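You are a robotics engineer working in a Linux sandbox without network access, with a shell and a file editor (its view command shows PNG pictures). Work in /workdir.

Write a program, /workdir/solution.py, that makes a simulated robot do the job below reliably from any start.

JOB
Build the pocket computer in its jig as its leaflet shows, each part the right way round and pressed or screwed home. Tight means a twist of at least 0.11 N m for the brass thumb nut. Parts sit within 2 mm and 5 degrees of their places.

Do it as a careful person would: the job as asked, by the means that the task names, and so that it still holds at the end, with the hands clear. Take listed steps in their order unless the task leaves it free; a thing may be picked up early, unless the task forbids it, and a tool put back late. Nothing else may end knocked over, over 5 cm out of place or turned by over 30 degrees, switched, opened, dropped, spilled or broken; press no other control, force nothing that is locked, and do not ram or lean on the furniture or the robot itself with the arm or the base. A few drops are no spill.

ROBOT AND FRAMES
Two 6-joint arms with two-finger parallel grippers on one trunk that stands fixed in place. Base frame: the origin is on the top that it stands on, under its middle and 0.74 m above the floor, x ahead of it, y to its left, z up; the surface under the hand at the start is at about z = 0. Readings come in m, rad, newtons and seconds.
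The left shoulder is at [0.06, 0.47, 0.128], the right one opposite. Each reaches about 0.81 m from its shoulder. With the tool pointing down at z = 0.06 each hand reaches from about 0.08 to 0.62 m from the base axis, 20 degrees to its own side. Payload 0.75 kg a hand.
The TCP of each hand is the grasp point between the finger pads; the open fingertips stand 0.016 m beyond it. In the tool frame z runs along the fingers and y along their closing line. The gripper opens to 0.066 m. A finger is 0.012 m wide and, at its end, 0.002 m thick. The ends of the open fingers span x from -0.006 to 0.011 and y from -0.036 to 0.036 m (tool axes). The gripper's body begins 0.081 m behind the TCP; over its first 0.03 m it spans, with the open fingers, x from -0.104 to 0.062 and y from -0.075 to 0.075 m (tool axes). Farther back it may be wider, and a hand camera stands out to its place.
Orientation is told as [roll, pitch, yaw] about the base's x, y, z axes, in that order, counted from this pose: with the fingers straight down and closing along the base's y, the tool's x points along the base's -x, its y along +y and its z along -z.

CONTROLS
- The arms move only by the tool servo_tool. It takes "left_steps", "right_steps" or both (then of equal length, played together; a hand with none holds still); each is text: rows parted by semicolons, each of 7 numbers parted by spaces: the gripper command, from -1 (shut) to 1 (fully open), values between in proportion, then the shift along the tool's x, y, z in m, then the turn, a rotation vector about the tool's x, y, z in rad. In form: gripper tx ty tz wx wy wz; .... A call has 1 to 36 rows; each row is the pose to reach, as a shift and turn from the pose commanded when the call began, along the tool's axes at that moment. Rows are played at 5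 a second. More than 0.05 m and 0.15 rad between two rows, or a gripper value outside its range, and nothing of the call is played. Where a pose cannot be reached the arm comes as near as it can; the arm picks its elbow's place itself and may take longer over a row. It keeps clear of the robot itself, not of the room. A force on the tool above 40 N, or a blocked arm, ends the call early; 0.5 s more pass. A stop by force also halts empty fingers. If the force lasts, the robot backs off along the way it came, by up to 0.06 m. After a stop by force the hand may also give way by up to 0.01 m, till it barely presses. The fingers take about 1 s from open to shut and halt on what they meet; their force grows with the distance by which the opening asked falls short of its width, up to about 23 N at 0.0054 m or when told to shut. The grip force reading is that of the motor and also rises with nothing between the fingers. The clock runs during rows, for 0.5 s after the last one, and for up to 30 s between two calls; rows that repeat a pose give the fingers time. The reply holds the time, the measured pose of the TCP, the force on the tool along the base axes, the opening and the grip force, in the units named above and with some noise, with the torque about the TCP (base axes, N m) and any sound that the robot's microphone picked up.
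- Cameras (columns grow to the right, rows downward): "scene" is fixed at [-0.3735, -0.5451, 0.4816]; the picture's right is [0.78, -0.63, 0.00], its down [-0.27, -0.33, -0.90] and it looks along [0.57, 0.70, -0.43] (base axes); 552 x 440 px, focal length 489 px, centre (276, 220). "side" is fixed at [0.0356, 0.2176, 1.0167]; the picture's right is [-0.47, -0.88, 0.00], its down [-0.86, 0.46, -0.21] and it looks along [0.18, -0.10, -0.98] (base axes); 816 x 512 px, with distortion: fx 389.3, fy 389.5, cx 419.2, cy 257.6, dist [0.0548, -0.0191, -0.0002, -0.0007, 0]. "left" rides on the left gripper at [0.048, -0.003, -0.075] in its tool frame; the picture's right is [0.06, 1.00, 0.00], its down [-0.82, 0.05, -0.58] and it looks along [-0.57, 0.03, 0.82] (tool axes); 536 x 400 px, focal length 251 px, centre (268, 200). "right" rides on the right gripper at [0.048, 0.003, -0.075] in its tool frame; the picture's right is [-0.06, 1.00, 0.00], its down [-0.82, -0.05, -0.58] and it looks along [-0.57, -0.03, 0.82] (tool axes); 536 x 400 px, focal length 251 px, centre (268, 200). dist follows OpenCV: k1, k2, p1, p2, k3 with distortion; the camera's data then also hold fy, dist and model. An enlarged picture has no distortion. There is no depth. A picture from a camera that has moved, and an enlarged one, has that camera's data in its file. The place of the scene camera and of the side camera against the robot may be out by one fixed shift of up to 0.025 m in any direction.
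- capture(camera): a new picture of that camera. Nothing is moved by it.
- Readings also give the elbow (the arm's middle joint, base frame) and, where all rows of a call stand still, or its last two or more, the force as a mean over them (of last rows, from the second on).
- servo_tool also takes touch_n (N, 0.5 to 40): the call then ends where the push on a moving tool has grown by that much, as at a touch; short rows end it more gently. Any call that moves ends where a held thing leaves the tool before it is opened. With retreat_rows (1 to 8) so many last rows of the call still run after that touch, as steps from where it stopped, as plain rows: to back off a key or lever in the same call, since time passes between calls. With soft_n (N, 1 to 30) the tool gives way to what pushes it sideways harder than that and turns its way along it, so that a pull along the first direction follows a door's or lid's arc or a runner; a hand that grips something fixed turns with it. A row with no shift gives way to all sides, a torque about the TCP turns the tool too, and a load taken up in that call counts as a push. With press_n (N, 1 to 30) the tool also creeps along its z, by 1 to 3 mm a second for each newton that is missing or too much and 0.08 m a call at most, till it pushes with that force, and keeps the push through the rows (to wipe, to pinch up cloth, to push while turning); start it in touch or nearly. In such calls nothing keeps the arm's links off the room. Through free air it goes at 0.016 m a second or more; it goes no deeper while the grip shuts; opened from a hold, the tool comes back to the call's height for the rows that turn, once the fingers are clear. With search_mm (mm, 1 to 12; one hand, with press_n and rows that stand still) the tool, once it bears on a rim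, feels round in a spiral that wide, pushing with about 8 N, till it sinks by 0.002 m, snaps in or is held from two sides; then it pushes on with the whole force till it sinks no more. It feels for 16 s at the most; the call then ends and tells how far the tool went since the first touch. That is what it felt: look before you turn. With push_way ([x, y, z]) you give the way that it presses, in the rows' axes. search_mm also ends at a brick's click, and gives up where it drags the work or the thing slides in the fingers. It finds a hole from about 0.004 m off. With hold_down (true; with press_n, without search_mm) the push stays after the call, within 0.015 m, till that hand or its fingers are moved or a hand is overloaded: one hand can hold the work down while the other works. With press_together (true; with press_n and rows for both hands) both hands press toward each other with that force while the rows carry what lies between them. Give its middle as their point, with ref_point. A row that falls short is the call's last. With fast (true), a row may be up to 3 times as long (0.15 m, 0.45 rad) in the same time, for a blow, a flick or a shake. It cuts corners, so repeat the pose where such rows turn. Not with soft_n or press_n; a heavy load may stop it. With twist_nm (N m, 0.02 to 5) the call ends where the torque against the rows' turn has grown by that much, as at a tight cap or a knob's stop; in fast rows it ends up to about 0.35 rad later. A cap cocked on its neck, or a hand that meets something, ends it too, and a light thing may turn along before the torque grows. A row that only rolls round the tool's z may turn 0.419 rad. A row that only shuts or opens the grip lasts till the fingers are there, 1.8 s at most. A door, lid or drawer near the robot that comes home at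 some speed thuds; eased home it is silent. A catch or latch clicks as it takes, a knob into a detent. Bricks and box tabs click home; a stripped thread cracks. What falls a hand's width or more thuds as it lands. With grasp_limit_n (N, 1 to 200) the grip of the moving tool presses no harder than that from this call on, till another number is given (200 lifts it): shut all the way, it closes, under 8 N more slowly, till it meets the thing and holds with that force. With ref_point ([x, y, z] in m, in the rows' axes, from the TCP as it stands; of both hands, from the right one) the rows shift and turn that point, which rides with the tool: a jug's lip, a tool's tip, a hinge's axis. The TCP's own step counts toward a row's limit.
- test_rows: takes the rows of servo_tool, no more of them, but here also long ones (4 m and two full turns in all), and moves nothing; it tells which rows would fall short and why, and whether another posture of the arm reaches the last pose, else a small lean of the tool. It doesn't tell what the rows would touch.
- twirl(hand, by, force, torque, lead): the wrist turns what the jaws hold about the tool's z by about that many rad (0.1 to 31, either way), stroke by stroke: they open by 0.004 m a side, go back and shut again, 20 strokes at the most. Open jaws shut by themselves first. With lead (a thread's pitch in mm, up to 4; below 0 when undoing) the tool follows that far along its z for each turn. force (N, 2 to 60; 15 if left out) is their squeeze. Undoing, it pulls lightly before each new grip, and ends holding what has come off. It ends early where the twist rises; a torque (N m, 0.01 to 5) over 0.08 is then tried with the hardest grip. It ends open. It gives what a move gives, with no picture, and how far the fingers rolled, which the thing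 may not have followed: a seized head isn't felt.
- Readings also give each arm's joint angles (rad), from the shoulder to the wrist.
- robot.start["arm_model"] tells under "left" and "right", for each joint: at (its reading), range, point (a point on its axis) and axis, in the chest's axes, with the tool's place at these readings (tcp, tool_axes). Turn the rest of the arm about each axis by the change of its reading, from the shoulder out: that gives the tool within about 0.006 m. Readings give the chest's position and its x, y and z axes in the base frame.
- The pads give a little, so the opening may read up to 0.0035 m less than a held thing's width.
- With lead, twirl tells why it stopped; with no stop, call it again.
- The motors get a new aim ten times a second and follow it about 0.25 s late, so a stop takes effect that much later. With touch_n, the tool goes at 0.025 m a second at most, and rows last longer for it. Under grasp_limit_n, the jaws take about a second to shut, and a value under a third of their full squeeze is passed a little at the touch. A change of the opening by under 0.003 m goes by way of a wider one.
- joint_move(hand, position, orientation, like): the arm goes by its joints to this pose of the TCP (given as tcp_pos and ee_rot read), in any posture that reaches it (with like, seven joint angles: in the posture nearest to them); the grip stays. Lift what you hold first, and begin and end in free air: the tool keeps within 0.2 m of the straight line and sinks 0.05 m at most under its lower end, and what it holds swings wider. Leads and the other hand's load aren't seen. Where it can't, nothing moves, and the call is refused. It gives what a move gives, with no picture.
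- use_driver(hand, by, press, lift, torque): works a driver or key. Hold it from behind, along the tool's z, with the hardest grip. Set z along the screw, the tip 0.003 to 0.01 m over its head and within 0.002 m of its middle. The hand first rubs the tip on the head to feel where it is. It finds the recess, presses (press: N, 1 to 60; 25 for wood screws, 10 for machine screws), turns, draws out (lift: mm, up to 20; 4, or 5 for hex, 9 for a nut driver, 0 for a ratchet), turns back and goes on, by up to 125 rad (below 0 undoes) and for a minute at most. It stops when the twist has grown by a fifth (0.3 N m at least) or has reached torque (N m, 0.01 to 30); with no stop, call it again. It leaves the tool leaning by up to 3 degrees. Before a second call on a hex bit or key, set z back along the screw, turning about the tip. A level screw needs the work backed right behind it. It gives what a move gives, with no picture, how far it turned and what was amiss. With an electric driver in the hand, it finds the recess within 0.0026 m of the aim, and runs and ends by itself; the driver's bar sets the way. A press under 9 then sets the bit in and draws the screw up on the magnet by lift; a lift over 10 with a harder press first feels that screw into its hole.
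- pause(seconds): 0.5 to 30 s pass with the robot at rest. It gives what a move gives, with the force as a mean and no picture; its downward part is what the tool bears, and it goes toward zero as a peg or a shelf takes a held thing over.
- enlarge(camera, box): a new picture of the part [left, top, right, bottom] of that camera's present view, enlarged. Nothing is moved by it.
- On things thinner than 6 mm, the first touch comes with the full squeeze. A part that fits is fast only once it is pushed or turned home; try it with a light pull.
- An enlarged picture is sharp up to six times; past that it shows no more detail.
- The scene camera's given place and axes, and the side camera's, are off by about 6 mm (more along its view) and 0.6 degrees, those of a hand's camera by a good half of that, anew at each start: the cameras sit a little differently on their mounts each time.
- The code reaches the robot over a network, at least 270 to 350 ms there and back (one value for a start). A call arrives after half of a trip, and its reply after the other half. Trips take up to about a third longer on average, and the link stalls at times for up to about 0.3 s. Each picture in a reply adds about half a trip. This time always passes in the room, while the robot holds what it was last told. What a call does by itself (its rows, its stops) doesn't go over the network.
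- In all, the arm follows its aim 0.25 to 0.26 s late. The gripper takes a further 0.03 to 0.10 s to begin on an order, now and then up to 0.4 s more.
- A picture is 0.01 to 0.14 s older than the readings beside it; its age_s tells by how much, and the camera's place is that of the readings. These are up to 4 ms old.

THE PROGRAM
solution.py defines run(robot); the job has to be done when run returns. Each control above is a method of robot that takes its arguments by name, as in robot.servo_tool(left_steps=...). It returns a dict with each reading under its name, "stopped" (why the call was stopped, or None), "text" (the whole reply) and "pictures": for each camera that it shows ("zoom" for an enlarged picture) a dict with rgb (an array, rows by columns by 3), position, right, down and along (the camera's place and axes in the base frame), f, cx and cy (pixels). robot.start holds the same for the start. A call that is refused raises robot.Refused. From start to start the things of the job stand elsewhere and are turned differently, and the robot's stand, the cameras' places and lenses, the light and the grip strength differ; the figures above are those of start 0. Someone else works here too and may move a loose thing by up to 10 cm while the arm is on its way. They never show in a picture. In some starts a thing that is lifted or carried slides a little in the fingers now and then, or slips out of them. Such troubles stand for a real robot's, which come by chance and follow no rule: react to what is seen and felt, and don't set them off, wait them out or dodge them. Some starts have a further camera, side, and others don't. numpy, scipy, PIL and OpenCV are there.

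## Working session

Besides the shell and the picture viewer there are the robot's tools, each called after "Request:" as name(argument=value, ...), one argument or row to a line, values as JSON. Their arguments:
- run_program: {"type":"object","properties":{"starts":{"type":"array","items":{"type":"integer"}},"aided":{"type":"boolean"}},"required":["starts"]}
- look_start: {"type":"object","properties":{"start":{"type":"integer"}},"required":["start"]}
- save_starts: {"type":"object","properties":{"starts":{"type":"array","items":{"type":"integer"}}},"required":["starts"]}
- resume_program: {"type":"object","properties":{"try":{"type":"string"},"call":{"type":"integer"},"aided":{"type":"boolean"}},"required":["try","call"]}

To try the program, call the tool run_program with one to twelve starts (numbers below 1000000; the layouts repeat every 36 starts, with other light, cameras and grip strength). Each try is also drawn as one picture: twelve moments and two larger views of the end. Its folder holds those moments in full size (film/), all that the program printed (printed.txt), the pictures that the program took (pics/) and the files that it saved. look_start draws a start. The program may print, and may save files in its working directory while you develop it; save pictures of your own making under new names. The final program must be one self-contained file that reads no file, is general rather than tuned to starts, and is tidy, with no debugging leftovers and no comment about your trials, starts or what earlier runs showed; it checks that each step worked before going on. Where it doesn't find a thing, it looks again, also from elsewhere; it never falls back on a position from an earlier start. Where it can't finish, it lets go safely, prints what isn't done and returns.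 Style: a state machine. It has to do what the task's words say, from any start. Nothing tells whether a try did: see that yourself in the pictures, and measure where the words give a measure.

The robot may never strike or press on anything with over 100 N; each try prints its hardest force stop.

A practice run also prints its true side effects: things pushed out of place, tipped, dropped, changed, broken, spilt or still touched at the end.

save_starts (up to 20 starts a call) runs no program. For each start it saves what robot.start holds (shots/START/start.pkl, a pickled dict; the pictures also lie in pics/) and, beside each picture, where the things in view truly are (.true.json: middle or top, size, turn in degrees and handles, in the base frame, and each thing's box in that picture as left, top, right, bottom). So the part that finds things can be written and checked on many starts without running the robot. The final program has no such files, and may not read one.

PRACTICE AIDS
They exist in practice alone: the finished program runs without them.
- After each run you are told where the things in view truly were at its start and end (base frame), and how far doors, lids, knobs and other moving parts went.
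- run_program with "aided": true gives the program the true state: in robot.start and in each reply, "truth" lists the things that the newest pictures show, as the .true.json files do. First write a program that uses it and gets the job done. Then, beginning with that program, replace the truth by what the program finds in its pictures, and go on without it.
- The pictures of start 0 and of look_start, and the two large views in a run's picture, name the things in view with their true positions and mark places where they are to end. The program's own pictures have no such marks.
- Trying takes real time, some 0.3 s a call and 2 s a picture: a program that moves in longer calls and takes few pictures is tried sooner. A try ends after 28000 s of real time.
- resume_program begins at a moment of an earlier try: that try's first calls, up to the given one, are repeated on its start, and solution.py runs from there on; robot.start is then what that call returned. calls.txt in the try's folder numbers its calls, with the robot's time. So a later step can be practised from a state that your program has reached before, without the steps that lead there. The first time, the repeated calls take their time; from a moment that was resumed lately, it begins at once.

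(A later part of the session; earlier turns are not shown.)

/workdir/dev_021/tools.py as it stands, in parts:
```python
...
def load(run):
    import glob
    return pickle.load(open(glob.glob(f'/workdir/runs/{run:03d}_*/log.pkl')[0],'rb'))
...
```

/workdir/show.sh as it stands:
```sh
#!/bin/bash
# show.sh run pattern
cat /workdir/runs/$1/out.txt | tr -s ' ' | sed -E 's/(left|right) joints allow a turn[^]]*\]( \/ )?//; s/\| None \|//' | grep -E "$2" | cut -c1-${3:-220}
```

Request:
run_program(
  starts=[32,68,28,33,34,6,16,0,25,12],
  aided=true,
)

```text
start 32: the program ran to its end; ended at 1614 s after 903 calls; force stops 0; side effects: none; picture: runs/025_start32/film.png
truly, at the start (base frame, m): main board middle [0.101, -0.154, 0.005], turned -65.0 degrees; round speaker middle [0.273, -0.27, 0.006], turned 158.0 degrees; middle frame middle [0.155, 0.218, 0.012], turned -41.0 degrees; processor module middle [0.099, -0.36, 0.004], turned 122.0 degrees; copper heat sink middle [0.143, -0.035, 0.005], turned 118.0 degrees; lithium cell middle [0.462, 0.086, 0.009], turned 101.0 degrees; lithium cell middle [0.354, -0.08, 0.011], turned -171.0 degrees; brass thumb nut middle [0.216, -0.35, 0.006], turned -43.0 degrees; brass thumb nut middle [0.32, -0.223, 0.006], turned -48.0 degrees; screen unit middle [0.344, 0.205, 0.006], turned 96.0 degrees; keyboard unit middle [0.451, -0.263, 0.006], turned -136.0 degrees; back shell middle [0.245, 0.0, 0.023], turned -90.0 degrees; pocket computer leaflet middle [0.577, 0.052, 0.133], turned -92.0 degrees; yellow banana plug middle [0.241, -0.458, 0.006], turned -1.0 degrees; red banana plug middle [0.175, -0.438, 0.006], turned -1.0 degrees; black banana plug middle [0.305, -0.483, 0.006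], turned -1.0 degrees
truly, at the end (base frame, m): main board middle [0.275, 0.0, 0.018], turned -90.0 degrees; round speaker middle [0.272, -0.03, 0.021], turned 68.0 degrees; middle frame middle [0.245, -0.001, 0.02], turned -90.0 degrees; processor module middle [0.272, 0.028, 0.019], turned -89.0 degrees; copper heat sink middle [0.272, 0.028, 0.026], turned 0.0 degrees; lithium cell middle [0.212, -0.028, 0.021], turned -90.0 degrees; lithium cell middle [0.212, 0.028, 0.021], turned -90.0 degrees; brass thumb nut middle [0.245, -0.048, 0.037], turned -167.0 degrees; brass thumb nut middle [0.245, 0.062, 0.037], turned -170.0 degrees; screen unit middle [0.281, 0.0, 0.034], turned -90.0 degrees; keyboard unit middle [0.209, -0.001, 0.034], turned -90.0 degrees; yellow banana plug middle [0.241, -0.458, 0.006], turned -1.0 degrees; red banana plug middle [0.175, -0.438, 0.006], turned -1.0 degrees; black banana plug middle [0.305, -0.483, 0.006], turned -1.0 degrees; scorched board middle [0.25, 0.605, 0.008], turned -97.0 degrees; green banana plug middle [0.274, -0.628, 0.006], turned -1.0 degrees
All parts are built in.

start 68: the program ran to its end; ended at 1454 s after 837 calls; force stops 0; side effects: none; picture: runs/025_start68/film.png
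truly, at the start (base frame, m): main board middle [0.101, -0.154, 0.005], turned -65.0 degrees; round speaker middle [0.273, -0.27, 0.006], turned 158.0 degrees; middle frame middle [0.155, 0.218, 0.012], turned -41.0 degrees; processor module middle [0.099, -0.36, 0.004], turned 122.0 degrees; copper heat sink middle [0.143, -0.035, 0.005], turned 118.0 degrees; lithium cell middle [0.462, 0.086, 0.009], turned 101.0 degrees; lithium cell middle [0.354, -0.08, 0.011], turned -171.0 degrees; brass thumb nut middle [0.216, -0.35, 0.006], turned -43.0 degrees; brass thumb nut middle [0.32, -0.223, 0.006], turned -48.0 degrees; screen unit middle [0.344, 0.205, 0.006], turned 96.0 degrees; keyboard unit middle [0.451, -0.263, 0.006], turned -136.0 degrees; back shell middle [0.245, 0.0, 0.023], turned -90.0 degrees; pocket computer leaflet middle [0.577, 0.052, 0.133], turned -92.0 degrees; black banana plug middle [0.305, -0.483, 0.006], turned -1.0 degrees; yellow banana plug middle [0.241, -0.458, 0.006], turned -1.0 degrees; red banana plug middle [0.175, -0.438, 0.006], turned -1.0 degrees
truly, at the end (base frame, m): main board middle [0.275, 0.0, 0.018], turned -90.0 degrees; round speaker middle [0.272, -0.03, 0.021], turned 68.0 degrees; middle frame middle [0.246, 0.0, 0.02], turned -90.0 degrees; processor module middle [0.272, 0.028, 0.019], turned -90.0 degrees; copper heat sink middle [0.272, 0.028, 0.026], turned 0.0 degrees; lithium cell middle [0.212, 0.028, 0.02], turned -90.0 degrees; lithium cell middle [0.212, -0.028, 0.02], turned -90.0 degrees; brass thumb nut middle [0.245, -0.048, 0.037], turned 146.0 degrees; brass thumb nut middle [0.245, 0.062, 0.037], turned 127.0 degrees; screen unit middle [0.282, 0.0, 0.034], turned -90.0 degrees;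 keyboard unit middle [0.209, 0.0, 0.034], turned -90.0 degrees; yellow banana plug middle [0.241, -0.458, 0.006], turned -1.0 degrees; red banana plug middle [0.175, -0.438, 0.006], turned -1.0 degrees; black banana plug middle [0.305, -0.483, 0.006], turned -1.0 degrees; scorched board middle [0.25, 0.605, 0.008], turned -97.0 degrees; green banana plug middle [0.274, -0.628, 0.006], turned -1.0 degrees
All parts are built in.

start 28: the program ran to its end; ended at 1462 s after 843 calls; force stops 0; side effects: none; picture: runs/025_start28/film.png
truly, at the start (base frame, m): main board middle [0.191, -0.226, 0.005], turned -13.0 degrees; round speaker middle [0.227, -0.054, 0.006], turned 44.0 degrees; middle frame middle [0.037, 0.176, 0.012], turned 57.0 degrees; processor module middle [0.354, -0.257, 0.004], turned -53.0 degrees; copper heat sink middle [0.096, 0.019, 0.005], turned 117.0 degrees; lithium cell middle [0.278, 0.208, 0.011], turned -177.0 degrees; lithium cell middle [0.213, 0.367, 0.009], turned -2.0 degrees; brass thumb nut middle [0.201, -0.135, 0.006], turned -138.0 degrees; brass thumb nut middle [0.299, -0.202, 0.006], turned -154.0 degrees; screen unit middle [0.394, 0.321, 0.006], turned -99.0 degrees; keyboard unit middle [0.345, -0.088, 0.006], turned -96.0 degrees; back shell middle [0.245, 0.1, 0.023], turned -90.0 degrees; pocket computer leaflet middle [0.578, 0.156, 0.133], turned -87.0 degrees; yellow banana plug middle [0.241, -0.358, 0.006], turned -1.0 degrees; black banana plug middle [0.305, -0.383, 0.006], turned -1.0 degrees; red banana plug middle [0.175, -0.338, 0.006], turned -1.0 degrees
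truly, at the end (base frame, m): main board middle [0.274, 0.101, 0.018], turned -90.0 degrees; round speaker middle [0.271, 0.071, 0.021], turned -47.0 degrees; middle frame middle [0.244, 0.1, 0.02], turned -90.0 degrees; processor module middle [0.271, 0.129, 0.019], turned -90.0 degrees; copper heat sink middle [0.271, 0.129, 0.026], turned 90.0 degrees; lithium cell middle [0.212, 0.128, 0.02], turned -89.0 degrees; lithium cell middle [0.212, 0.072, 0.02], turned -90.0 degrees; brass thumb nut middle [0.245, 0.162, 0.037], turned 41.0 degrees; brass thumb nut middle [0.245, 0.052, 0.037], turned 81.0 degrees; screen unit middle [0.281, 0.1, 0.034], turned -90.0 degrees; keyboard unit middle [0.208, 0.1, 0.034], turned -90.0 degrees; yellow banana plug middle [0.241, -0.358, 0.006], turned -1.0 degrees; black banana plug middle [0.305, -0.383, 0.006], turned -1.0 degrees; red banana plug middle [0.175, -0.338, 0.006], turned -1.0 degrees; green banana plug middle [0.274, -0.528, 0.006], turned -1.0 degrees; blue banana plug middle [0.208, -0.538, 0.006], turned -1.0 degrees
All parts are built in.

start 33: the program ran to its end; ended at 1507 s after 872 calls; force stops 0; side effects: none; picture: runs/025_start33/film.png
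truly, at the start (base frame, m): main board middle [0.182, -0.193, 0.005], turned -15.0 degrees; round speaker middle [0.186, -0.321, 0.006], turned 32.0 degrees; middle frame middle [0.188, 0.286, 0.012], turned -47.0 degrees; processor module middle [0.046, -0.267, 0.004], turned 71.0 degrees; copper heat sink middle [0.356, -0.191, 0.005], turned -115.0 degrees; lithium cell middle [0.264, 0.15, 0.009], turned 32.0 degrees; lithium cell middle [0.404, 0.093, 0.009], turned -59.0 degrees; brass thumb nut middle [0.326, -0.132, 0.006], turned 46.0 degrees; brass thumb nut middle [0.333, -0.05, 0.006], turned 99.0 degrees; screen unit middle [0.368, 0.238, 0.006], turned -80.0 degrees; keyboard unit middle [0.304, -0.341, 0.006], turned 37.0 degrees; back shell middle [0.245, 0.0, 0.023], turned -90.0 degrees; black banana plug middle [0.305, -0.483, 0.006], turned -1.0 degrees; pocket computer leaflet middle [0.579, -0.025, 0.133], turned -91.0 degrees; yellow banana plug middle [0.241, -0.458, 0.006], turned -1.0 degrees; red banana plug middle [0.175, -0.438, 0.006], turned -1.0 degrees
truly, at the end (base frame, m): main board middle [0.276, 0.0, 0.018], turned -90.0 degrees; round speaker middle [0.273, -0.03, 0.021], turned -57.0 degrees; middle frame middle [0.246, 0.001, 0.02], turned -90.0 degrees; processor module middle [0.272, 0.028, 0.019], turned -90.0 degrees; copper heat sink middle [0.272, 0.028, 0.026], turned 90.0 degrees; lithium cell middle [0.212, -0.028, 0.02], turned -90.0 degrees; lithium cell middle [0.212, 0.028, 0.02], turned -90.0 degrees; brass thumb nut middle [0.245, 0.062, 0.037], turned -67.0 degrees; brass thumb nut middle [0.245, -0.048, 0.037], turned -92.0 degrees; screen unit middle [0.282, 0.001, 0.034], turned -90.0 degrees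; keyboard unit middle [0.209, 0.001, 0.034], turned -90.0 degrees; yellow banana plug middle [0.241, -0.458, 0.006], turned -1.0 degrees; red banana plug middle [0.175, -0.438, 0.006], turned -1.0 degrees; black banana plug middle [0.305, -0.483, 0.006], turned -1.0 degrees; scorched board middle [0.25, 0.605, 0.008], turned -97.0 degrees; green banana plug middle [0.274, -0.628, 0.006], turned -1.0 degrees
All parts are built in.

start 34: the program ran to its end; ended at 1415 s after 792 calls; force stops 0; side effects: none; picture: runs/025_start34/film.png
truly, at the start (base frame, m): main board middle [0.129, -0.078, 0.005], turned -80.0 degrees; round speaker middle [0.21, -0.292, 0.006], turned -173.0 degrees; middle frame middle [0.124, 0.272, 0.012], turned 48.0 degrees; processor module middle [0.114, -0.234, 0.004], turned -43.0 degrees; copper heat sink middle [0.34, -0.077, 0.005], turned -47.0 degrees; lithium cell middle [0.491, 0.309, 0.009], turned 149.0 degrees; lithium cell middle [0.222, -0.161, 0.009], turned -19.0 degrees; brass thumb nut middle [0.241, -0.106, 0.006], turned -167.0 degrees; brass thumb nut middle [0.052, -0.127, 0.006], turned -92.0 degrees; screen unit middle [0.376, 0.264, 0.006], turned -88.0 degrees; keyboard unit middle [0.386, -0.205, 0.006], turned -107.0 degrees; pocket computer leaflet middle [0.549, 0.045, 0.133], turned -89.0 degrees; back shell middle [0.245, 0.05, 0.023], turned -90.0 degrees; black banana plug middle [0.305, -0.433, 0.006], turned -1.0 degrees; yellow banana plug middle [0.241, -0.408, 0.006], turned -1.0 degrees; red banana plug middle [0.175, -0.388, 0.006], turned -1.0 degrees
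truly, at the end (base frame, m): main board middle [0.275, 0.05, 0.018], turned -90.0 degrees; round speaker middle [0.272, 0.02, 0.021], turned 98.0 degrees; middle frame middle [0.244, 0.051, 0.02], turned -90.0 degrees; processor module middle [0.272, 0.078, 0.019], turned -90.0 degrees; copper heat sink middle [0.272, 0.078, 0.026], turned -180.0 degrees; lithium cell middle [0.212, 0.078, 0.02], turned -89.0 degrees; lithium cell middle [0.212, 0.022, 0.02], turned -90.0 degrees; brass thumb nut middle [0.245, 0.112, 0.037], turned 90.0 degrees; brass thumb nut middle [0.245, 0.002, 0.037], turned 153.0 degrees; screen unit middle [0.28, 0.051, 0.034], turned -90.0 degrees; keyboard unit middle [0.208, 0.051, 0.034], turned -90.0 degrees; yellow banana plug middle [0.241, -0.408, 0.006], turned -1.0 degrees; black banana plug middle [0.305, -0.433, 0.006], turned -1.0 degrees; red banana plug middle [0.175, -0.388, 0.006], turned -1.0 degrees; green banana plug middle [0.274, -0.578, 0.006], turned -1.0 degrees; blue banana plug middle [0.208, -0.588, 0.006], turned -1.0 degrees
All parts are built in.

start 6: the program ran to its end; ended at 1315 s after 815 calls; force stops 0; side effects: none; picture: runs/025_start6/film.png
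truly, at the start (base frame, m): main board middle [0.122, -0.1, 0.005], turned -74.0 degrees; round speaker middle [0.384, -0.144, 0.006], turned 110.0 degrees; middle frame middle [0.167, 0.277, 0.012], turned -119.0 degrees; processor module middle [0.017, -0.124, 0.004], turned 77.0 degrees; copper heat sink middle [0.213, -0.207, 0.005], turned 112.0 degrees; lithium cell middle [0.292, 0.196, 0.009], turned -102.0 degrees; lithium cell middle [0.374, 0.06, 0.014], turned 112.0 degrees; brass thumb nut middle [0.347, -0.352, 0.006], turned -89.0 degrees; brass thumb nut middle [0.054, -0.181, 0.006], turned 16.0 degrees; screen unit middle [0.381, 0.269, 0.006], turned -102.0 degrees; keyboard unit middle [0.407, -0.276, 0.006], turned -4.0 degrees; back shell middle [0.245, 0.0, 0.023], turned -90.0 degrees; pocket computer leaflet middle [0.552, 0.036, 0.133], turned -90.0 degrees; black banana plug middle [0.305, -0.483, 0.006], turned -1.0 degrees; yellow banana plug middle [0.241, -0.458, 0.006], turned -1.0 degrees; red banana plug middle [0.175, -0.438, 0.006], turned -1.0 degrees
truly, at the end (base frame, m): main board middle [0.265, 0.001, 0.018], turned -90.0 degrees; round speaker middle [0.263, -0.029, 0.022], turned 16.0 degrees; middle frame middle [0.235, 0.0, 0.022], turned -90.0 degrees; processor module middle [0.262, 0.029, 0.02], turned -90.0 degrees; copper heat sink middle [0.262, 0.029, 0.027], turned 0.0 degrees; lithium cell middle [0.202, 0.028, 0.022], turned -90.0 degrees; lithium cell middle [0.202, -0.028, 0.023], turned -89.0 degrees; brass thumb nut middle [0.235, 0.062, 0.039], turned 100.0 degrees; brass thumb nut middle [0.054, -0.181, 0.006], turned 16.0 degrees; screen unit middle [0.381, 0.269, 0.006], turned -102.0 degrees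; keyboard unit middle [0.407, -0.276, 0.006], turned -4.0 degrees; yellow banana plug middle [0.241, -0.458, 0.006], turned -1.0 degrees; red banana plug middle [0.175, -0.438, 0.006], turned -1.0 degrees; black banana plug middle [0.305, -0.483, 0.006], turned -1.0 degrees; scorched board middle [0.25, 0.605, 0.008], turned -97.0 degrees; green banana plug middle [0.274, -0.628, 0.006], turned -1.0 degrees
Not done: brass thumb nut, screen unit, keyboard unit (the work does not look as it should).

start 16: the program ran to its end; ended at 1364 s after 783 calls; force stops 0; side effects: none; picture: runs/025_start16/film.png
truly, at the start (base frame, m): main board middle [0.125, -0.161, 0.005], turned -107.0 degrees; round speaker middle [0.275, -0.398, 0.006], turned -21.0 degrees; middle frame middle [0.142, 0.261, 0.012], turned 153.0 degrees; processor module middle [0.435, 0.04, 0.004], turned 24.0 degrees; copper heat sink middle [0.357, -0.184, 0.005], turned -162.0 degrees; lithium cell middle [0.283, 0.147, 0.009], turned -98.0 degrees; lithium cell middle [0.116, 0.034, 0.009], turned -18.0 degrees; brass thumb nut middle [0.259, -0.137, 0.006], turned 0.0 degrees; brass thumb nut middle [0.046, -0.144, 0.006], turned -133.0 degrees; screen unit middle [0.404, 0.242, 0.006], turned -106.0 degrees; keyboard unit middle [0.448, -0.261, 0.006], turned -11.0 degrees; back shell middle [0.245, 0.0, 0.023], turned -90.0 degrees; pocket computer leaflet middle [0.587, 0.022, 0.133], turned -90.0 degrees; black banana plug middle [0.305, -0.483, 0.006], turned -1.0 degrees; yellow banana plug middle [0.241, -0.458, 0.006], turned -1.0 degrees; red banana plug middle [0.175, -0.438, 0.006], turned -1.0 degrees
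truly, at the end (base frame, m): main board middle [0.275, 0.0, 0.018], turned -90.0 degrees; round speaker middle [0.273, -0.03, 0.021], turned -111.0 degrees; middle frame middle [0.245, 0.001, 0.02], turned -90.0 degrees; processor module middle [0.272, 0.028, 0.019], turned -89.0 degrees; copper heat sink middle [0.272, 0.028, 0.026], turned 91.0 degrees; lithium cell middle [0.212, 0.028, 0.02], turned -89.0 degrees; lithium cell middle [0.212, -0.028, 0.02], turned -90.0 degrees; brass thumb nut middle [0.245, 0.062, 0.037], turned -170.0 degrees; brass thumb nut middle [0.245, -0.048, 0.037], turned 57.0 degrees; screen unit middle [0.281, 0.001, 0.034], turned -90.0 degrees; keyboard unit middle [0.209, 0.0, 0.034], turned -90.0 degrees; yellow banana plug middle [0.241, -0.458, 0.006], turned -1.0 degrees; red banana plug middle [0.175, -0.438, 0.006], turned -1.0 degrees; black banana plug middle [0.305, -0.483, 0.006], turned -1.0 degrees; scorched board middle [0.25, 0.605, 0.008], turned -97.0 degrees; green banana plug middle [0.274, -0.628, 0.006], turned -1.0 degrees
All parts are built in.

start 0: the program ran to its end; ended at 1414 s after 791 calls; force stops 0; side effects: none; picture: runs/025_start0/film.png
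truly, at the start (base frame, m): main board middle [0.314, -0.174, 0.005], turned -98.0 degrees; round speaker middle [0.109, -0.263, 0.006], turned 160.0 degrees; middle frame middle [0.063, 0.25, 0.012], turned -134.0 degrees; processor module middle [0.396, -0.195, 0.004], turned -115.0 degrees; copper heat sink middle [0.122, 0.003, 0.005], turned -98.0 degrees; lithium cell middle [0.375, 0.19, 0.013], turned -90.0 degrees; lithium cell middle [0.426, 0.141, 0.009], turned 124.0 degrees; brass thumb nut middle [0.224, -0.006, 0.006], turned 151.0 degrees; brass thumb nut middle [0.275, -0.012, 0.006], turned -44.0 degrees; screen unit middle [0.392, 0.336, 0.006], turned -105.0 degrees; keyboard unit middle [0.381, -0.019, 0.006], turned 123.0 degrees; back shell middle [0.245, 0.15, 0.023], turned -90.0 degrees; pocket computer leaflet middle [0.572, 0.048, 0.133], turned -92.0 degrees; yellow banana plug middle [0.241, -0.308, 0.006], turned -1.0 degrees; black banana plug middle [0.305, -0.333, 0.006], turned -1.0 degrees; red banana plug middle [0.175, -0.288, 0.006], turned -1.0 degrees
truly, at the end (base frame, m): main board middle [0.275, 0.15, 0.018], turned -90.0 degrees; round speaker middle [0.271, 0.12, 0.021], turned 70.0 degrees; middle frame middle [0.245, 0.151, 0.02], turned -90.0 degrees; processor module middle [0.272, 0.178, 0.019], turned -90.0 degrees; copper heat sink middle [0.272, 0.178, 0.026], turned 180.0 degrees; lithium cell middle [0.212, 0.178, 0.02], turned -90.0 degrees; lithium cell middle [0.212, 0.122, 0.02], turned -91.0 degrees; brass thumb nut middle [0.245, 0.102, 0.037], turned 39.0 degrees; brass thumb nut middle [0.245, 0.212, 0.037], turned -157.0 degrees; screen unit middle [0.281, 0.151, 0.034], turned -90.0 degrees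; keyboard unit middle [0.208, 0.151, 0.034], turned -90.0 degrees; black banana plug middle [0.305, -0.333, 0.006], turned -1.0 degrees; yellow banana plug middle [0.241, -0.308, 0.006], turned -1.0 degrees; green banana plug middle [0.274, -0.478, 0.006], turned -1.0 degrees; red banana plug middle [0.175, -0.288, 0.006], turned -1.0 degrees; blue banana plug middle [0.208, -0.488, 0.006], turned -1.0 degrees
All parts are built in.

start 25: the program ran to its end; ended at 1319 s after 737 calls; force stops 0; side effects: none; picture: runs/025_start25/film.png
truly, at the start (base frame, m): main board middle [0.24, -0.349, 0.005], turned 32.0 degrees; round speaker middle [0.403, -0.144, 0.006], turned -46.0 degrees; middle frame middle [0.188, 0.309, 0.012], turned -156.0 degrees; processor module middle [0.327, -0.179, 0.004], turned -74.0 degrees; copper heat sink middle [0.138, -0.319, 0.005], turned 93.0 degrees; lithium cell middle [0.151, 0.143, 0.009], turned 177.0 degrees; lithium cell middle [0.266, -0.24, 0.009], turned 83.0 degrees; brass thumb nut middle [0.417, -0.101, 0.006], turned 6.0 degrees; brass thumb nut middle [0.123, -0.167, 0.006], turned 174.0 degrees; screen unit middle [0.34, 0.228, 0.006], turned 96.0 degrees; keyboard unit middle [0.375, -0.313, 0.006], turned -91.0 degrees; black banana plug middle [0.305, -0.483, 0.006], turned -1.0 degrees; yellow banana plug middle [0.241, -0.458, 0.006], turned -1.0 degrees; red banana plug middle [0.175, -0.438, 0.006], turned -1.0 degrees; scorched board middle [0.25, 0.605, 0.008], turned -97.0 degrees; dock leaflet middle [0.449, 0.745, 0.133], turned -90.0 degrees
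truly, at the end (base frame, m): main board middle [0.275, 0.0, 0.018], turned -90.0 degrees; round speaker middle [0.272, -0.03, 0.021], turned -137.0 degrees; middle frame middle [0.245, 0.0, 0.02], turned -90.0 degrees; processor module middle [0.272, 0.028, 0.019], turned -90.0 degrees; copper heat sink middle [0.272, 0.028, 0.026], turned 0.0 degrees; lithium cell middle [0.212, 0.028, 0.02], turned -90.0 degrees; lithium cell middle [0.212, -0.028, 0.02], turned -90.0 degrees; brass thumb nut middle [0.245, 0.062, 0.037], turned 67.0 degrees; brass thumb nut middle [0.245, -0.048, 0.037], turned -19.0 degrees; screen unit middle [0.282, 0.0, 0.034], turned -90.0 degrees; keyboard unit middle [0.209, 0.0, 0.034], turned -90.0 degrees; yellow banana plug middle [0.241, -0.458, 0.006], turned -1.0 degrees; red banana plug middle [0.175, -0.438, 0.006], turned -1.0 degrees; black banana plug middle [0.305, -0.483, 0.006], turned -1.0 degrees; scorched board middle [0.25, 0.605, 0.008], turned -97.0 degrees; green banana plug middle [0.274, -0.628, 0.006], turned -1.0 degrees
All parts are built in.

start 12: the program ran to its end; ended at 1143 s after 651 calls; force stops 0; side effects: none; picture: runs/025_start12/film.png
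truly, at the start (base frame, m): main board middle [0.079, -0.225, 0.005], turned -163.0 degrees; round speaker middle [0.421, -0.395, 0.006], turned 162.0 degrees; middle frame middle [0.226, 0.235, 0.012], turned -145.0 degrees; processor module middle [0.456, -0.277, 0.004], turned 180.0 degrees; copper heat sink middle [0.274, -0.121, 0.005], turned 155.0 degrees; lithium cell middle [0.103, -0.009, 0.009], turned -16.0 degrees; lithium cell middle [0.422, -0.052, 0.009], turned 2.0 degrees; brass thumb nut middle [0.305, -0.179, 0.006], turned 162.0 degrees; brass thumb nut middle [0.066, -0.055, 0.006], turned -101.0 degrees; screen unit middle [0.387, 0.241, 0.006], turned -86.0 degrees; keyboard unit middle [0.373, -0.195, 0.006], turned -89.0 degrees; back shell middle [0.245, 0.0, 0.023], turned -90.0 degrees; pocket computer leaflet middle [0.572, 0.026, 0.133], turned -92.0 degrees; yellow banana plug middle [0.241, -0.458, 0.006], turned -1.0 degrees; black banana plug middle [0.305, -0.483, 0.006], turned -1.0 degrees; red banana plug middle [0.175, -0.438, 0.006], turned -1.0 degrees
truly, at the end (base frame, m): main board middle [0.275, 0.0, 0.018], turned -90.0 degrees; round speaker middle [0.272, -0.029, 0.021], turned -108.0 degrees; middle frame middle [0.246, -0.001, 0.02], turned -90.0 degrees; processor module middle [0.272, 0.028, 0.019], turned -90.0 degrees; copper heat sink middle [0.272, 0.028, 0.026], turned -90.0 degrees; lithium cell middle [0.212, -0.028, 0.02], turned -90.0 degrees; lithium cell middle [0.212, 0.028, 0.021], turned -90.0 degrees; brass thumb nut middle [0.245, 0.062, 0.037], turned -22.0 degrees; brass thumb nut middle [0.245, -0.048, 0.037], turned 110.0 degrees; screen unit middle [0.282, 0.0, 0.034], turned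 -90.0 degrees; keyboard unit middle [0.209, -0.001, 0.034], turned -90.0 degrees; yellow banana plug middle [0.241, -0.458, 0.006], turned -1.0 degrees; red banana plug middle [0.175, -0.438, 0.006], turned -1.0 degrees; black banana plug middle [0.305, -0.483, 0.006], turned -1.0 degrees; scorched board middle [0.25, 0.605, 0.008], turned -97.0 degrees; green banana plug middle [0.274, -0.628, 0.006], turned -1.0 degrees
All parts are built in.
```

```bash
cd /workdir; python dev/e4.py '025_*'; ./show.sh 025_start6 'STATE|SETBACK|stroke' 170 | head -120 | tail -75
```

```text
== 025_start0

  l309 [-82] l309 [-28] l309 [40] l308 [91] l309 [142] l308 [-164] l310 [-96] lX277 [-136] H57/g23/M0.18 [-154] H!10/g23/M-0.12 [-157] l31 [-157] H!23/g23/M-0.11 [-158] l31 [-158] l97 [64]
  l309 [122] l309 [172] l308 [-134] l309 [-81] l309 [-14] l308 [38] l308 [91] lX301 [57] H!21/g23/M-0.15 [48] l31 [40] H!33/g24/M-0.08 [39] l31 [39] f160/g23/M-0.01
== 025_start12

  l309 [121] l309 [171] l309 [-138] l309 [-86] l309 [-13] l309 [33] l308 [82] lX222 [6] H!30/g33/M-0.15 [-6] l30 [-21] H!3/g33/M-0.14 [-22] l31 [-22] l68 [141]
  l309 [-157] l308 [-110] l309 [-66] l309 [-21] l308 [28] l309 [78] l309 [158] lX148 [141] H!41/g33/M-0.14 [113] l30 [110] H!3/g33/M-0.12 [110] l31 [110]
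== 025_start16

  l309 [-16] l308 [36] l309 [87] l308 [140] l308 [-151] l309 [-101] l308 [-44] l308 [-153] H!14/g22/M-0.11 [-168] l31 [-169] H!18/g22/M-0.07 [-171] l31 [-171] l65 [138]
  l308 [-155] l309 [-105] l309 [-54] l308 [-2] l309 [69] l309 [119] l309 [171] l309 [76]
  l308 [75] lX307 [70] lX237 [67] l309 [66] lX62 [65] lX62 [65] lX155 [65] lX150 [64] H!6/g22/M-0.19 [58] l30 [57] H!54/g21/M-0.17 [56] l30 [56] l123
== 025_start25

  l309 [-152] l309 [-105] l309 [-55] l308 [5] l309 [74] l308 [126] l308 [178] lX264 [90] H!31/g33/M-0.17 [80] l30 [68] H!3/g33/M-0.09 [66] l31 [66] l80 [82]
  l309 [115] l309 [161] l309 [-149] l308 [-109] l309 [-65] l309 [-19] l309 [26] lX255 [10] H!24/g33/M-0.25 [-6] l31 [-19] H!47/g33/M-0.12 [-20] lX17 [-20] H!2/g33/M-0.09 [-20] l31 [-20] f161/g33/M-0.04
== 025_start28

  l309 [170] l308 [-143] l309 [-100] l309 [-54] l309 [-9] l309 [34] l308 [81] lX246 [75] H!23/g33/M-0.16 [53] l30 [41] H!3/g33/M-0.17 [41] l31 [41] l113 [112]
  l309 [163] l309 [-149] l308 [-104] l309 [-61] l309 [-16] l309 [30] l309 [119] lX249 [105] H!16/g33/M-0.18 [95] l31 [82] H!32/g33/M-0.09 [81] l30 [80]
== 025_start32

  l310 [-64] l309 [-18] l310 [29] l309 [72] l309 [118] l309 [165] l309 [-139] lX155 [-147] H!8/g33/M-0.08 [-160] l31 [-166] H!8/g33/M-0.19 [-170] l30 [-170] l118 [-133]
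  l309 [-67] l308 [-17] l309 [33] l308 [87] l309 [158] l309 [-156] l308 [-104] lX301 [-144] H!6/g32/M-0.21 [-143] l30 [-154] H!46/g33/M-0.26 [-165] lX31 [-166] H!3/g32/M-0.19 [-168] l31 [-168] f166/g33/M-0.04 f1/g33/M0.02
== 025_start33

  l309 [29] l308 [79] l308 [131] l309 [-153] l308 [-102] l309 [-51] l308 [3] lX233 [-61] H!40/g23/M-0.2 [-64] l30 [-66] H!5/g23/M-0.05 [-67] l30 [-67] l189 [-76]
  l309 [-18] l309 [31] l309 [82] l309 [135] l309 [-153] l309 [-104] l309 [-54] lX76 [-59] H57/g24/M0.15 [-84] H!15/g23/M-0.14 [-86] l31 [-92] H!24/g23/M-0.05 [-92] l31 [-92] lX108 l87
== 025_start34

  l309 [167] l309 [-146] l308 [-102] l309 [-51] l309 [-2] l309 [78] l309 [123] lX254 [112] H!18/g24/M-0.13 [99] l31 [91] H!29/g23/M-0.05 [90] l31 [90] l67 [178]
  l308 [-108] l309 [-62] l309 [-12] l309 [28] l309 [72] l309 [115] l309 [-179] lX306 [176] H57/g24/M0.17 [160] H57/g24/M0.11 [156] H!5/g24/M-0.1 [154] l31 [154] H!55/g24/M-0.09 [153] lX19 [153] H!7/g24/M-0.14 [153] l31 [153]
== 025_start6

  l309 [-124] l309 [-57] l309 [-10] l308 [33] l309 [81] l309 [136] l309 [-147] lX270 [119] H!18/g21/M-0.13 [101] l31 [101] H!20/g23/M-0.1 [100] l31 [100]
== 025_start68

  l310 [-80] l309 [-20] l309 [30] l309 [80] l309 [131] l309 [-155] l309 [-108] lX157 [149] H!6/g33/M-0.27 [147] l30 [128] H!28/g33/M-0.22 [128] l31 [128] l119 [-133]
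  l309 [-67] l309 [-17] l309 [34] l309 [85] l308 [140] l309 [-157] l309 [-106] lX273 [174] H!10/g33/M-0.19 [174] l30 [159] H!2/g33/M-0.19 [151] l31 [146] f166/g32/M0.03 f1/g33/M-0.03
#202 STATE State.PLAN lithium cell 
#205 STATE State.TAKE lithium cell 
#215 STATE State.INSERT lithium cell 
#241 STATE State.PRESS lithium cell 
#241 STATE State.INSPECT lithium cell 
#242 STATE State.NEXT_PART lithium cell 
#242 STATE State.PLAN lithium cell 
#244 STATE State.TAKE lithium cell 
#252 STATE State.INSERT lithium cell 
#504 SETBACK the lithium cell does not go into its seat 
#504 STATE State.RECOVER lithium cell 
#516 STATE State.FIND lithium cell 
#518 STATE State.PLAN lithium cell 
#520 STATE State.TAKE lithium cell 
#534 STATE State.INSERT lithium cell 
#555 STATE State.PRESS lithium cell 
#555 STATE State.INSPECT lithium cell 
#556 STATE State.NEXT_PART lithium cell 
#556 STATE State.PLAN middle frame 
#558 STATE State.TAKE middle frame 
#570 STATE State.INSERT middle frame 
#590 STATE State.PRESS middle frame 
#590 STATE State.INSPECT middle frame 
#591 STATE State.NEXT_PART middle frame 
#591 STATE State.PLAN brass thumb nut 
#594 STATE State.TAKE brass thumb nut 
#608 STATE State.INSERT brass thumb nut 
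#630 STATE State.PLAN brass thumb nut 
#633 STATE State.SCREW brass thumb nut 
#648 stroke False F[ 2. -5. 1.] Mz 0.12 w14.3 
#657 stroke False F[-0. -1. 1.] Mz 0.03 w13.6 
#669 stroke False F[-1. -0. -0.] Mz 0.1 w13.6 
#678 stroke False F[-2. 2. -0.] Mz 0.1 w13.3 
#684 stroke False F[ 2. -4. 0.] Mz 0.05 w13.6 
#694 stroke False F[-0. -1. -0.] Mz 0.05 w14.3 
#705 stroke False F[-0. -1. -0.] Mz 0.07 w13.6 
#714 stroke stopped False 2.01 F[ 0. -2. 0.] Mz 0.05 w9.3 stopped in row 16 (left hand): the held thing left the tool; the commanded pose is now the measured one 
#715 stroke False F[-0. 1. -1.] Mz -0.01 w25.1 
#726 stroke stopped True -2.39 F[ 2. -3. 0.] Mz -0.13 w13.3 stopped in row 3 (left hand): the torque grew by the amount asked; the commanded pose is now the measured one 
#741 stroke stopped True -2.36 F[-2. 4. -1.] Mz -0.1 w13.0 stopped in row 3 (left hand): the torque grew by the amount asked; the commanded pose is now the measured one 
#750 STATE State.PRESS brass thumb nut 
#750 STATE State.INSPECT brass thumb nut 
#751 STATE State.NEXT_PART brass thumb nut 
#751 STATE State.PLAN brass thumb nut 
#754 SETBACK the work does not look as it should 
#754 STATE State.RECOVER brass thumb nut 
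#758 STATE State.FIND brass thumb nut 
#760 STATE State.PLAN brass thumb nut 
#762 SETBACK the work does not look as it should 
#762 STATE State.RECOVER brass thumb nut 
#766 STATE State.FIND brass thumb nut 
#768 STATE State.PLAN brass thumb nut 
#770 SETBACK the work does not look as it should 
#770 STATE State.RECOVER brass thumb nut 
#774 STATE State.FIND brass thumb nut 
#776 STATE State.PLAN brass thumb nut 
#778 SETBACK the work does not look as it should 
#778 STATE State.RECOVER brass thumb nut 
#782 STATE State.FIND brass thumb nut 
#784 STATE State.PLAN brass thumb nut 
#786 SETBACK the work does not look as it should 
#786 STATE State.RECOVER brass thumb nut 
#790 STATE State.FIND brass thumb nut 
#792 STATE State.PLAN brass thumb nut 
#794 SETBACK the work does not look as it should 
#794 STATE State.RECOVER brass thumb nut 
#798 STATE State.FIND brass thumb nut 
#800 STATE State.PLAN brass thumb nut 
#802 SETBACK the work does not look as it should 
#802 STATE State.RECOVER brass thumb nut 
#806 STATE State.FIND brass thumb nut 
#808 STATE State.PLAN brass thumb nut 
#810 SETBACK the work does not look as it should 
#810 STATE State.GIVE_UP brass thumb nut 
#814 STATE State.FINISH brass thumb nut 
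```

```bash
cd /workdir; cat > dev/e6.py <<'E'
import pickle,sys,numpy as np
L=pickle.load(open(f'/workdir/runs/{sys.argv[1]}/log.pkl','rb')); names=sys.argv[2].split(','); p=None
for n,c in enumerate(L):
    if len(sys.argv)>3 and not int(sys.argv[3])<=n<=int(sys.argv[4]): continue
    T=c[2].get('truth') or []
    if isinstance(T,dict): T=T.get('things',T)
    k=[(t['name'][-5:],[round(x*1e3) for x in t['centre']],t['yaw'],t['tilt']) for t in T if any(k in t['name'] for k in names)]
    if k and k!=p: print(n,k); p=k
E
python dev/e6.py 025_start6 shell,board 100 800 | cut -c1-200
```

```text
100 [('board', [276, 1, 18], -90.0, 0), (' unit', [407, -276, 6], -4.0, 0), ('shell', [245, 0, 23], -90.0, 0), ('board', [250, 605, 8], -97.0, 0), ('board', [30, 615, 8], -86.0, 0)]
116 [('board', [275, 0, 18], -89.0, 0), (' unit', [407, -276, 6], -4.0, 0), ('shell', [245, 0, 23], -90.0, 0), ('board', [250, 605, 8], -97.0, 0), ('board', [30, 615, 8], -86.0, 0)]
117 [('board', [275, 1, 18], -90.0, 0), (' unit', [407, -276, 6], -4.0, 0), ('shell', [245, 0, 23], -90.0, 0), ('board', [250, 605, 8], -97.0, 0), ('board', [30, 615, 8], -86.0, 0)]
118 [('board', [276, 1, 18], -90.0, 0), (' unit', [407, -276, 6], -4.0, 0), ('shell', [245, 0, 23], -90.0, 0), ('board', [250, 605, 8], -97.0, 0), ('board', [30, 615, 8], -86.0, 0)]
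126 [('board', [276, 1, 18], -90.0, 0), (' unit', [407, -276, 6], -4.0, 0), ('shell', [245, 0, 23], -90.0, 0), ('board', [250, 605, 8], -97.0, 0)]
144 [('board', [276, 1, 18], -90.0, 0), (' unit', [407, -276, 6], -4.0, 0), ('shell', [245, 0, 23], -90.0, 0), ('board', [250, 605, 8], -97.0, 0), ('board', [30, 615, 8], -86.0, 0)]
164 [('board', [276, 1, 18], -90.0, 0), (' unit', [407, -276, 6], -4.0, 0), ('shell', [245, 0, 23], -90.0, 0), ('board', [250, 605, 8], -97.0, 0)]
176 [('board', [276, 1, 18], -90.0, 0), (' unit', [407, -276, 6], -4.0, 0), ('shell', [245, 0, 23], -90.0, 0), ('board', [250, 605, 8], -97.0, 0), ('board', [30, 615, 8], -86.0, 0)]
193 [('board', [276, 1, 17], -90.0, 0), (' unit', [407, -276, 6], -4.0, 0), ('shell', [245, 0, 23], -90.0, 0), ('board', [250, 605, 8], -97.0, 0), ('board', [30, 615, 8], -86.0, 0)]
194 [('board', [276, 1, 17], -90.0, 0), (' unit', [407, -276, 6], -4.0, 0), ('shell', [246, 0, 23], -90.0, 0), ('board', [250, 605, 8], -97.0, 0), ('board', [30, 615, 8], -86.0, 0)]
198 [('board', [276, 1, 17], -90.0, 0), (' unit', [407, -276, 6], -4.0, 0), ('shell', [245, 0, 23], -90.0, 0), ('board', [250, 605, 8], -97.0, 0), ('board', [30, 615, 8], -86.0, 0)]
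199 [('board', [276, 1, 18], -90.0, 0), (' unit', [407, -276, 6], -4.0, 0), ('shell', [245, 0, 23], -90.0, 0), ('board', [250, 605, 8], -97.0, 0), ('board', [30, 615, 8], -86.0, 0)]
203 [('board', [276, 1, 18], -90.0, 0), (' unit', [407, -276, 6], -4.0, 0), ('board', [250, 605, 8], -97.0, 0), ('board', [30, 615, 8], -86.0, 0)]
204 [('board', [276, 1, 18], -90.0, 0), (' unit', [407, -276, 6], -4.0, 0), ('shell', [245, 0, 23], -90.0, 0)]
229 [('board', [275, 0, 18], -90.0, 0), (' unit', [407, -276, 6], -4.0, 0), ('shell', [245, 0, 23], -90.0, 0)]
278 [('board', [274, 1, 18], -91.0, 1), (' unit', [407, -276, 6], -4.0, 0), ('shell', [244, 1, 25], -91.0, 1)]
280 [('board', [274, 0, 18], -91.0, 1), (' unit', [407, -276, 6], -4.0, 0), ('shell', [244, 0, 25], -91.0, 1)]
286 [('board', [274, 0, 18], -90.0, 1), (' unit', [407, -276, 6], -4.0, 0), ('shell', [244, 0, 25], -91.0, 1)]
287 [('board', [274, 0, 18], -90.0, 1), (' unit', [407, -276, 6], -4.0, 0), ('shell', [244, 0, 25], -90.0, 1)]
294 [('board', [274, 0, 18], -90.0, 1), (' unit', [407, -276, 6], -4.0, 0), ('shell', [244, -1, 25], -90.0, 1)]
298 [('board', [274, 0, 18], -90.0, 1), (' unit', [407, -276, 6], -4.0, 0), ('shell', [244, 0, 25], -90.0, 1)]
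301 [('board', [275, 0, 21], -89.0, 5), (' unit', [407, -276, 6], -4.0, 0), ('shell', [245, -1, 29], -89.0, 5)]
303 [('board', [274, -1, 18], -88.0, 1), (' unit', [407, -276, 6], -4.0, 0), ('shell', [243, -2, 25], -88.0, 1)]
309 [('board', [274, 0, 18], -88.0, 1), (' unit', [407, -276, 6], -4.0, 0), ('shell', [244, -1, 25], -88.0, 1)]
315 [('board', [274, 0, 18], -88.0, 1), (' unit', [407, -276, 6], -4.0, 0), ('shell', [244, -2, 25], -88.0, 1)]
321 [('board', [274, -1, 19], -88.0, 2), (' unit', [407, -276, 6], -4.0, 0), ('shell', [244, -2, 26], -88.0, 2)]
322 [('board', [274, -1, 22], -88.0, 5), (' unit', [407, -276, 6], -4.0, 0), ('shell', [244, -2, 30], -88.0, 5)]
324 [('board', [274, -1, 22], -88.0, 7), (' unit', [407, -276, 6], -4.0, 0), ('shell', [245, -2, 32], -88.0, 7)]
326 [('board', [274, 0, 22], -89.0, 7), (' unit', [407, -276, 6], -4.0, 0), ('shell', [245, -1, 31], -89.0, 7)]
327 [('board', [273, 0, 18], -89.0, 1), (' unit', [407, -276, 6], -4.0, 0), ('shell', [243, -1, 25], -89.0, 1)]
331 [('board', [273, 0, 18], -89.0, 1), (' unit', [407, -276, 6], -4.0, 0), ('shell', [243, 0, 25], -89.0, 1)]
333 [('board', [274, 0, 18], -89.0, 1), (' unit', [407, -276, 6], -4.0, 0), ('shell', [244, -1, 25], -89.0, 1)]
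342 [('board', [273, 0, 20], -89.0, 3), (' unit', [407, -276, 6], -4.0, 0), ('shell', [243, -1, 27], -89.0, 3)]
343 [('board', [274, -2, 22], -89.0, 6), (' unit', [407, -276, 6], -4.0, 0), ('shell', [244, -2, 31], -89.0, 6)]
344 [('board', [274, -2, 22], -89.0, 6), (' unit', [407, -276, 6], -4.0, 0), ('shell', [245, -2, 31], -89.0, 6)]
347 [('board', [274, -2, 20], -88.0, 2), (' unit', [407, -276, 6], -4.0, 0), ('shell', [244, -3, 26], -88.0, 2)]
358 [('board', [274, -1, 18], -88.0, 1), (' unit', [407, -276, 6], -4.0, 0), ('shell', [244, -2, 25], -88.0, 1)]
359 [('board', [274, -1, 18], -88.0, 1), (' unit', [407, -276, 6], -4.0, 0), ('shell', [244, -1, 25], -89.0, 1)]
362 [('board', [274, -1, 18], -88.0, 1), (' unit', [407, -276, 6], -4.0, 0), ('shell', [244, -2, 25], -88.0, 1)]
373 [('board', [273, -1, 21], -89.0, 3), (' unit', [407, -276, 6], -4.0, 0), ('shell', [244, -1, 28], -89.0, 3)]
374 [('board', [273, 1, 18], -90.0, 1), (' unit', [407, -276, 6], -4.0, 0), ('shell', [243, 0, 25], -90.0, 1)]
384 [('board', [274, 0, 18], -90.0, 1), (' unit', [407, -276, 6], -4.0, 0), ('shell', [243, 0, 25], -90.0, 1)]
385 [('board', [274, 0, 18], -90.0, 1), (' unit', [407, -276, 6], -4.0, 0), ('shell', [244, 0, 25], -90.0, 1)]
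394 [('board', [274, 0, 20], -90.0, 4), (' unit', [407, -276, 6], -4.0, 0), ('shell', [244, 0, 28], -90.0, 4)]
395 [('board', [273, 1, 18], -90.0, 1), (' unit', [407, -276, 6], -4.0, 0), ('shell', [243, 0, 25], -90.0, 1)]
404 [('board', [273, 0, 18], -90.0, 1), (' unit', [407, -276, 6], -4.0, 0), ('shell', [243, 0, 25], -90.0, 1)]
415 [('board', [273, 0, 20], -90.0, 4), (' unit', [407, -276, 6], -4.0, 0), ('shell', [244, -1, 28], -90.0, 4)]
416 [('board', [273, 0, 18], -90.0, 1), (' unit', [407, -276, 6], -4.0, 0), ('shell', [243, 0, 25], -90.0, 1)]
423 [('board', [273, 0, 18], -90.0, 1), (' unit', [407, -276, 6], -4.0, 0), ('shell', [244, 0, 25], -90.0, 1)]
424 [('board', [273, 0, 18], -90.0, 1), (' unit', [407, -276, 6], -4.0, 0), ('shell', [244, -1, 25], -90.0, 1)]
431 [('board', [274, 0, 18], -90.0, 1), (' unit', [407, -276, 6], -4.0, 0), ('shell', [244, -1, 25], -90.0, 1)]
432 [('board', [274, 0, 18], -90.0, 1), (' unit', [407, -276, 6], -4.0, 0), ('shell', [244, 0, 25], -90.0, 1)]
445 [('board', [273, 0, 18], -90.0, 1), (' unit', [407, -276, 6], -4.0, 0), ('shell', [244, 0, 25], -90.0, 1)]
446 [('board', [274, 0, 18], -90.0, 1), (' unit', [407, -276, 6], -4.0, 0), ('shell', [244, 0, 25], -90.0, 1)]
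449 [('board', [274, 0, 18], -90.0, 1), (' unit', [407, -276, 6], -4.0, 0), ('shell', [244, -1, 25], -90.0, 1)]
450 [('board', [274, 0, 18], -90.0, 1), (' unit', [407, -276, 6], -4.0, 0), ('shell', [244, 0, 25], -90.0, 1)]
452 [('board', [274, 0, 18], -90.0, 1), (' unit', [407, -276, 6], -4.0, 0), ('shell', [244, -1, 25], -90.0, 1)]
454 [('board', [273, 0, 18], -90.0, 1), (' unit', [407, -276, 6], -4.0, 0), ('shell', [243, -1, 25], -90.0, 1)]
461 [('board', [273, 0, 18], -90.0, 1), (' unit', [407, -276, 6], -4.0, 0), ('shell', [243, 0, 25], -90.0, 1)]
468 [('board', [273, 0, 18], -90.0, 1), (' unit', [407, -276, 6], -4.0, 0), ('shell', [244, -1, 25], -90.0, 1)]
469 [('board', [273, 0, 18], -90.0, 1), (' unit', [407, -276, 6], -4.0, 0), ('shell', [244, 0, 25], -90.0, 1)]
471 [('board', [273, 0, 18], -90.0, 1), (' unit', [407, -276, 6], -4.0, 0), ('shell', [244, -1, 25], -90.0, 1)]
474 [('board', [274, 0, 18], -90.0, 1), (' unit', [407, -276, 6], -4.0, 0), ('shell', [244, -1, 25], -90.0, 1)]
478 [('board', [274, 0, 18], -90.0, 1), (' unit', [407, -276, 6], -4.0, 0), ('shell', [244, 0, 25], -90.0, 1)]
479 [('board', [274, 0, 18], -90.0, 1), (' unit', [407, -276, 6], -4.0, 0), ('shell', [244, -1, 25], -90.0, 1)]
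481 [('board', [274, 0, 18], -90.0, 1), (' unit', [407, -276, 6], -4.0, 0), ('shell', [244, 0, 25], -90.0, 1)]
487 [('board', [274, 0, 18], -90.0, 1), (' unit', [407, -276, 6], -4.0, 0), ('shell', [244, -1, 25], -90.0, 1)]
493 [('board', [274, 0, 18], -90.0, 1), (' unit', [407, -276, 6], -4.0, 0), ('shell', [244, 0, 25], -90.0, 1)]
494 [('board', [274, 0, 18], -90.0, 1), (' unit', [407, -276, 6], -4.0, 0), ('shell', [244, -1, 25], -90.0, 1)]
504 [('board', [274, 0, 18], -90.0, 1), (' unit', [407, -276, 6], -4.0, 0), ('shell', [244, 0, 25], -90.0, 1)]
547 [('board', [274, 0, 18], -90.0, 1), (' unit', [407, -276, 6], -4.0, 0), ('shell', [244, -1, 25], -90.0, 1)]
550 [('board', [274, 0, 18], -90.0, 1), (' unit', [407, -276, 6], -4.0, 0), ('shell', [244, 0, 25], -90.0, 1)]
551 [('board', [274, 0, 18], -90.0, 1), (' unit', [407, -276, 6], -4.0, 0), ('shell', [244, -1, 25], -90.0, 1)]
552 [('board', [274, 0, 18], -90.0, 1), (' unit', [407, -276, 6], -4.0, 0), ('shell', [244, 0, 25], -90.0, 1)]
559 [('board', [274, 0, 18], -90.0, 1), (' unit', [407, -276, 6], -4.0, 0), ('shell', [244, 0, 25], -90.0, 1), ('board', [250, 605, 8], -97.0, 0)]
573 [('board', [274, 0, 18], -90.0, 1), (' unit', [407, -276, 6], -4.0, 0), ('shell', [244, 0, 25], -90.0, 1)]
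580 [('board', [273, 0, 18], -90.0, 1), (' unit', [407, -276, 6], -4.0, 0), ('shell', [244, 0, 25], -90.0, 1)]
581 [('board', [273, 0, 18], -90.0, 1), (' unit', [407, -276, 6], -4.0, 0), ('shell', [243, 0, 25], -90.0, 1)]
592 [('board', [273, 0, 18], -90.0, 1), (' unit', [407, -276, 6], -4.0, 0), ('board', [250, 605, 8], -97.0, 0), ('board', [30, 615, 8], -86.0, 0)]
593 [('board', [273, 0, 18], -90.0, 1), (' unit', [407, -276, 6], -4.0, 0), ('shell', [243, 0, 25], -90.0, 1), ('board', [250, 605, 8], -97.0, 0), ('board', [30, 615, 8], -86.0, 0)]
595 [('board', [273, 0, 18], -90.0, 1), (' unit', [407, -276, 6], -4.0, 0), ('board', [250, 605, 8], -97.0, 0), ('shell', [243, 0, 25], -90.0, 1)]
612 [('board', [273, 0, 18], -90.0, 1), (' unit', [407, -276, 6], -4.0, 0), ('shell', [243, 0, 25], -90.0, 1), ('board', [250, 605, 8], -97.0, 0), ('board', [30, 615, 8], -86.0, 0)]
631 [('board', [273, 0, 18], -90.0, 1), (' unit', [407, -276, 6], -4.0, 0), ('board', [250, 605, 8], -97.0, 0), ('board', [30, 615, 8], -86.0, 0)]
632 [('board', [273, 0, 18], -90.0, 1), (' unit', [407, -276, 6], -4.0, 0), ('shell', [243, 0, 25], -90.0, 1)]
657 [('board', [273, 0, 18], -90.0, 1), (' unit', [407, -276, 6], -4.0, 0), ('shell', [244, 0, 25], -90.0, 1)]
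668 [('board', [274, 0, 18], -90.0, 1), (' unit', [407, -276, 6], -4.0, 0), ('shell', [244, 0, 25], -90.0, 1)]
669 [('board', [273, 1, 18], -90.0, 1), (' unit', [407, -276, 6], -4.0, 0), ('shell', [244, 0, 25], -90.0, 1)]
678 [('board', [272, 1, 18], -90.0, 1), (' unit', [407, -276, 6], -4.0, 0), ('shell', [242, 0, 25], -90.0, 1)]
679 [('board', [272, 0, 18], -90.0, 1), (' unit', [407, -276, 6], -4.0, 0), ('shell', [242, 0, 25], -90.0, 1)]
694 [('board', [271, 0, 18], -90.0, 1), (' unit', [407, -276, 6], -4.0, 0), ('shell', [241, 0, 25], -90.0, 1)]
705 [('board', [270, 1, 18], -90.0, 1), (' unit', [407, -276, 6], -4.0, 0), ('shell', [240, 1, 25], -90.0, 1)]
706 [('board', [270, 1, 18], -90.0, 1), (' unit', [407, -276, 6], -4.0, 0), ('shell', [240, 0, 25], -90.0, 1)]
714 [('board', [264, 1, 18], -90.0, 1), (' unit', [407, -276, 6], -4.0, 0), ('shell', [234, 1, 25], -90.0, 1)]
715 [('board', [264, 1, 18], -90.0, 1), (' unit', [407, -276, 6], -4.0, 0), ('shell', [234, 0, 25], -90.0, 1)]
721 [('board', [265, 0, 18], -90.0, 1), (' unit', [407, -276, 6], -4.0, 0), ('shell', [235, 0, 25], -90.0, 1)]
725 [('board', [268, 0, 18], -90.0, 1), (' unit', [407, -276, 6], -4.0, 0), ('shell', [238, 0, 25], -90.0, 1)]
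726 [('board', [268, 0, 18], -90.0, 1), (' unit', [407, -276, 6], -4.0, 0), ('shell', [238, 0, 25], -91.0, 1)]
728 [('board', [268, 1, 18], -90.0, 1), (' unit', [407, -276, 6], -4.0, 0), ('shell', [238, 0, 25], -90.0, 1)]
741 [('board', [267, 0, 18], -90.0, 1), (' unit', [407, -276, 6], -4.0, 0), ('shell', [237, 0, 25], -90.0, 1)]
743 [('board', [265, 1, 18], -90.0, 1), (' unit', [407, -276, 6], -4.0, 0), ('shell', [235, 0, 25], -90.0, 1)]
752 [('board', [265, 1, 18], -90.0, 1), (' unit', [407, -276, 6], -4.0, 0), ('board', [250, 605, 8], -97.0, 0), ('board', [30, 615, 8], -86.0, 0)]
753 [('board', [265, 1, 18], -90.0, 1), (' unit', [407, -276, 6], -4.0, 0), ('shell', [235, 0, 25], -90.0, 1), ('board', [250, 605, 8], -97.0, 0), ('board', [30, 615, 8], -86.0, 0)]
```

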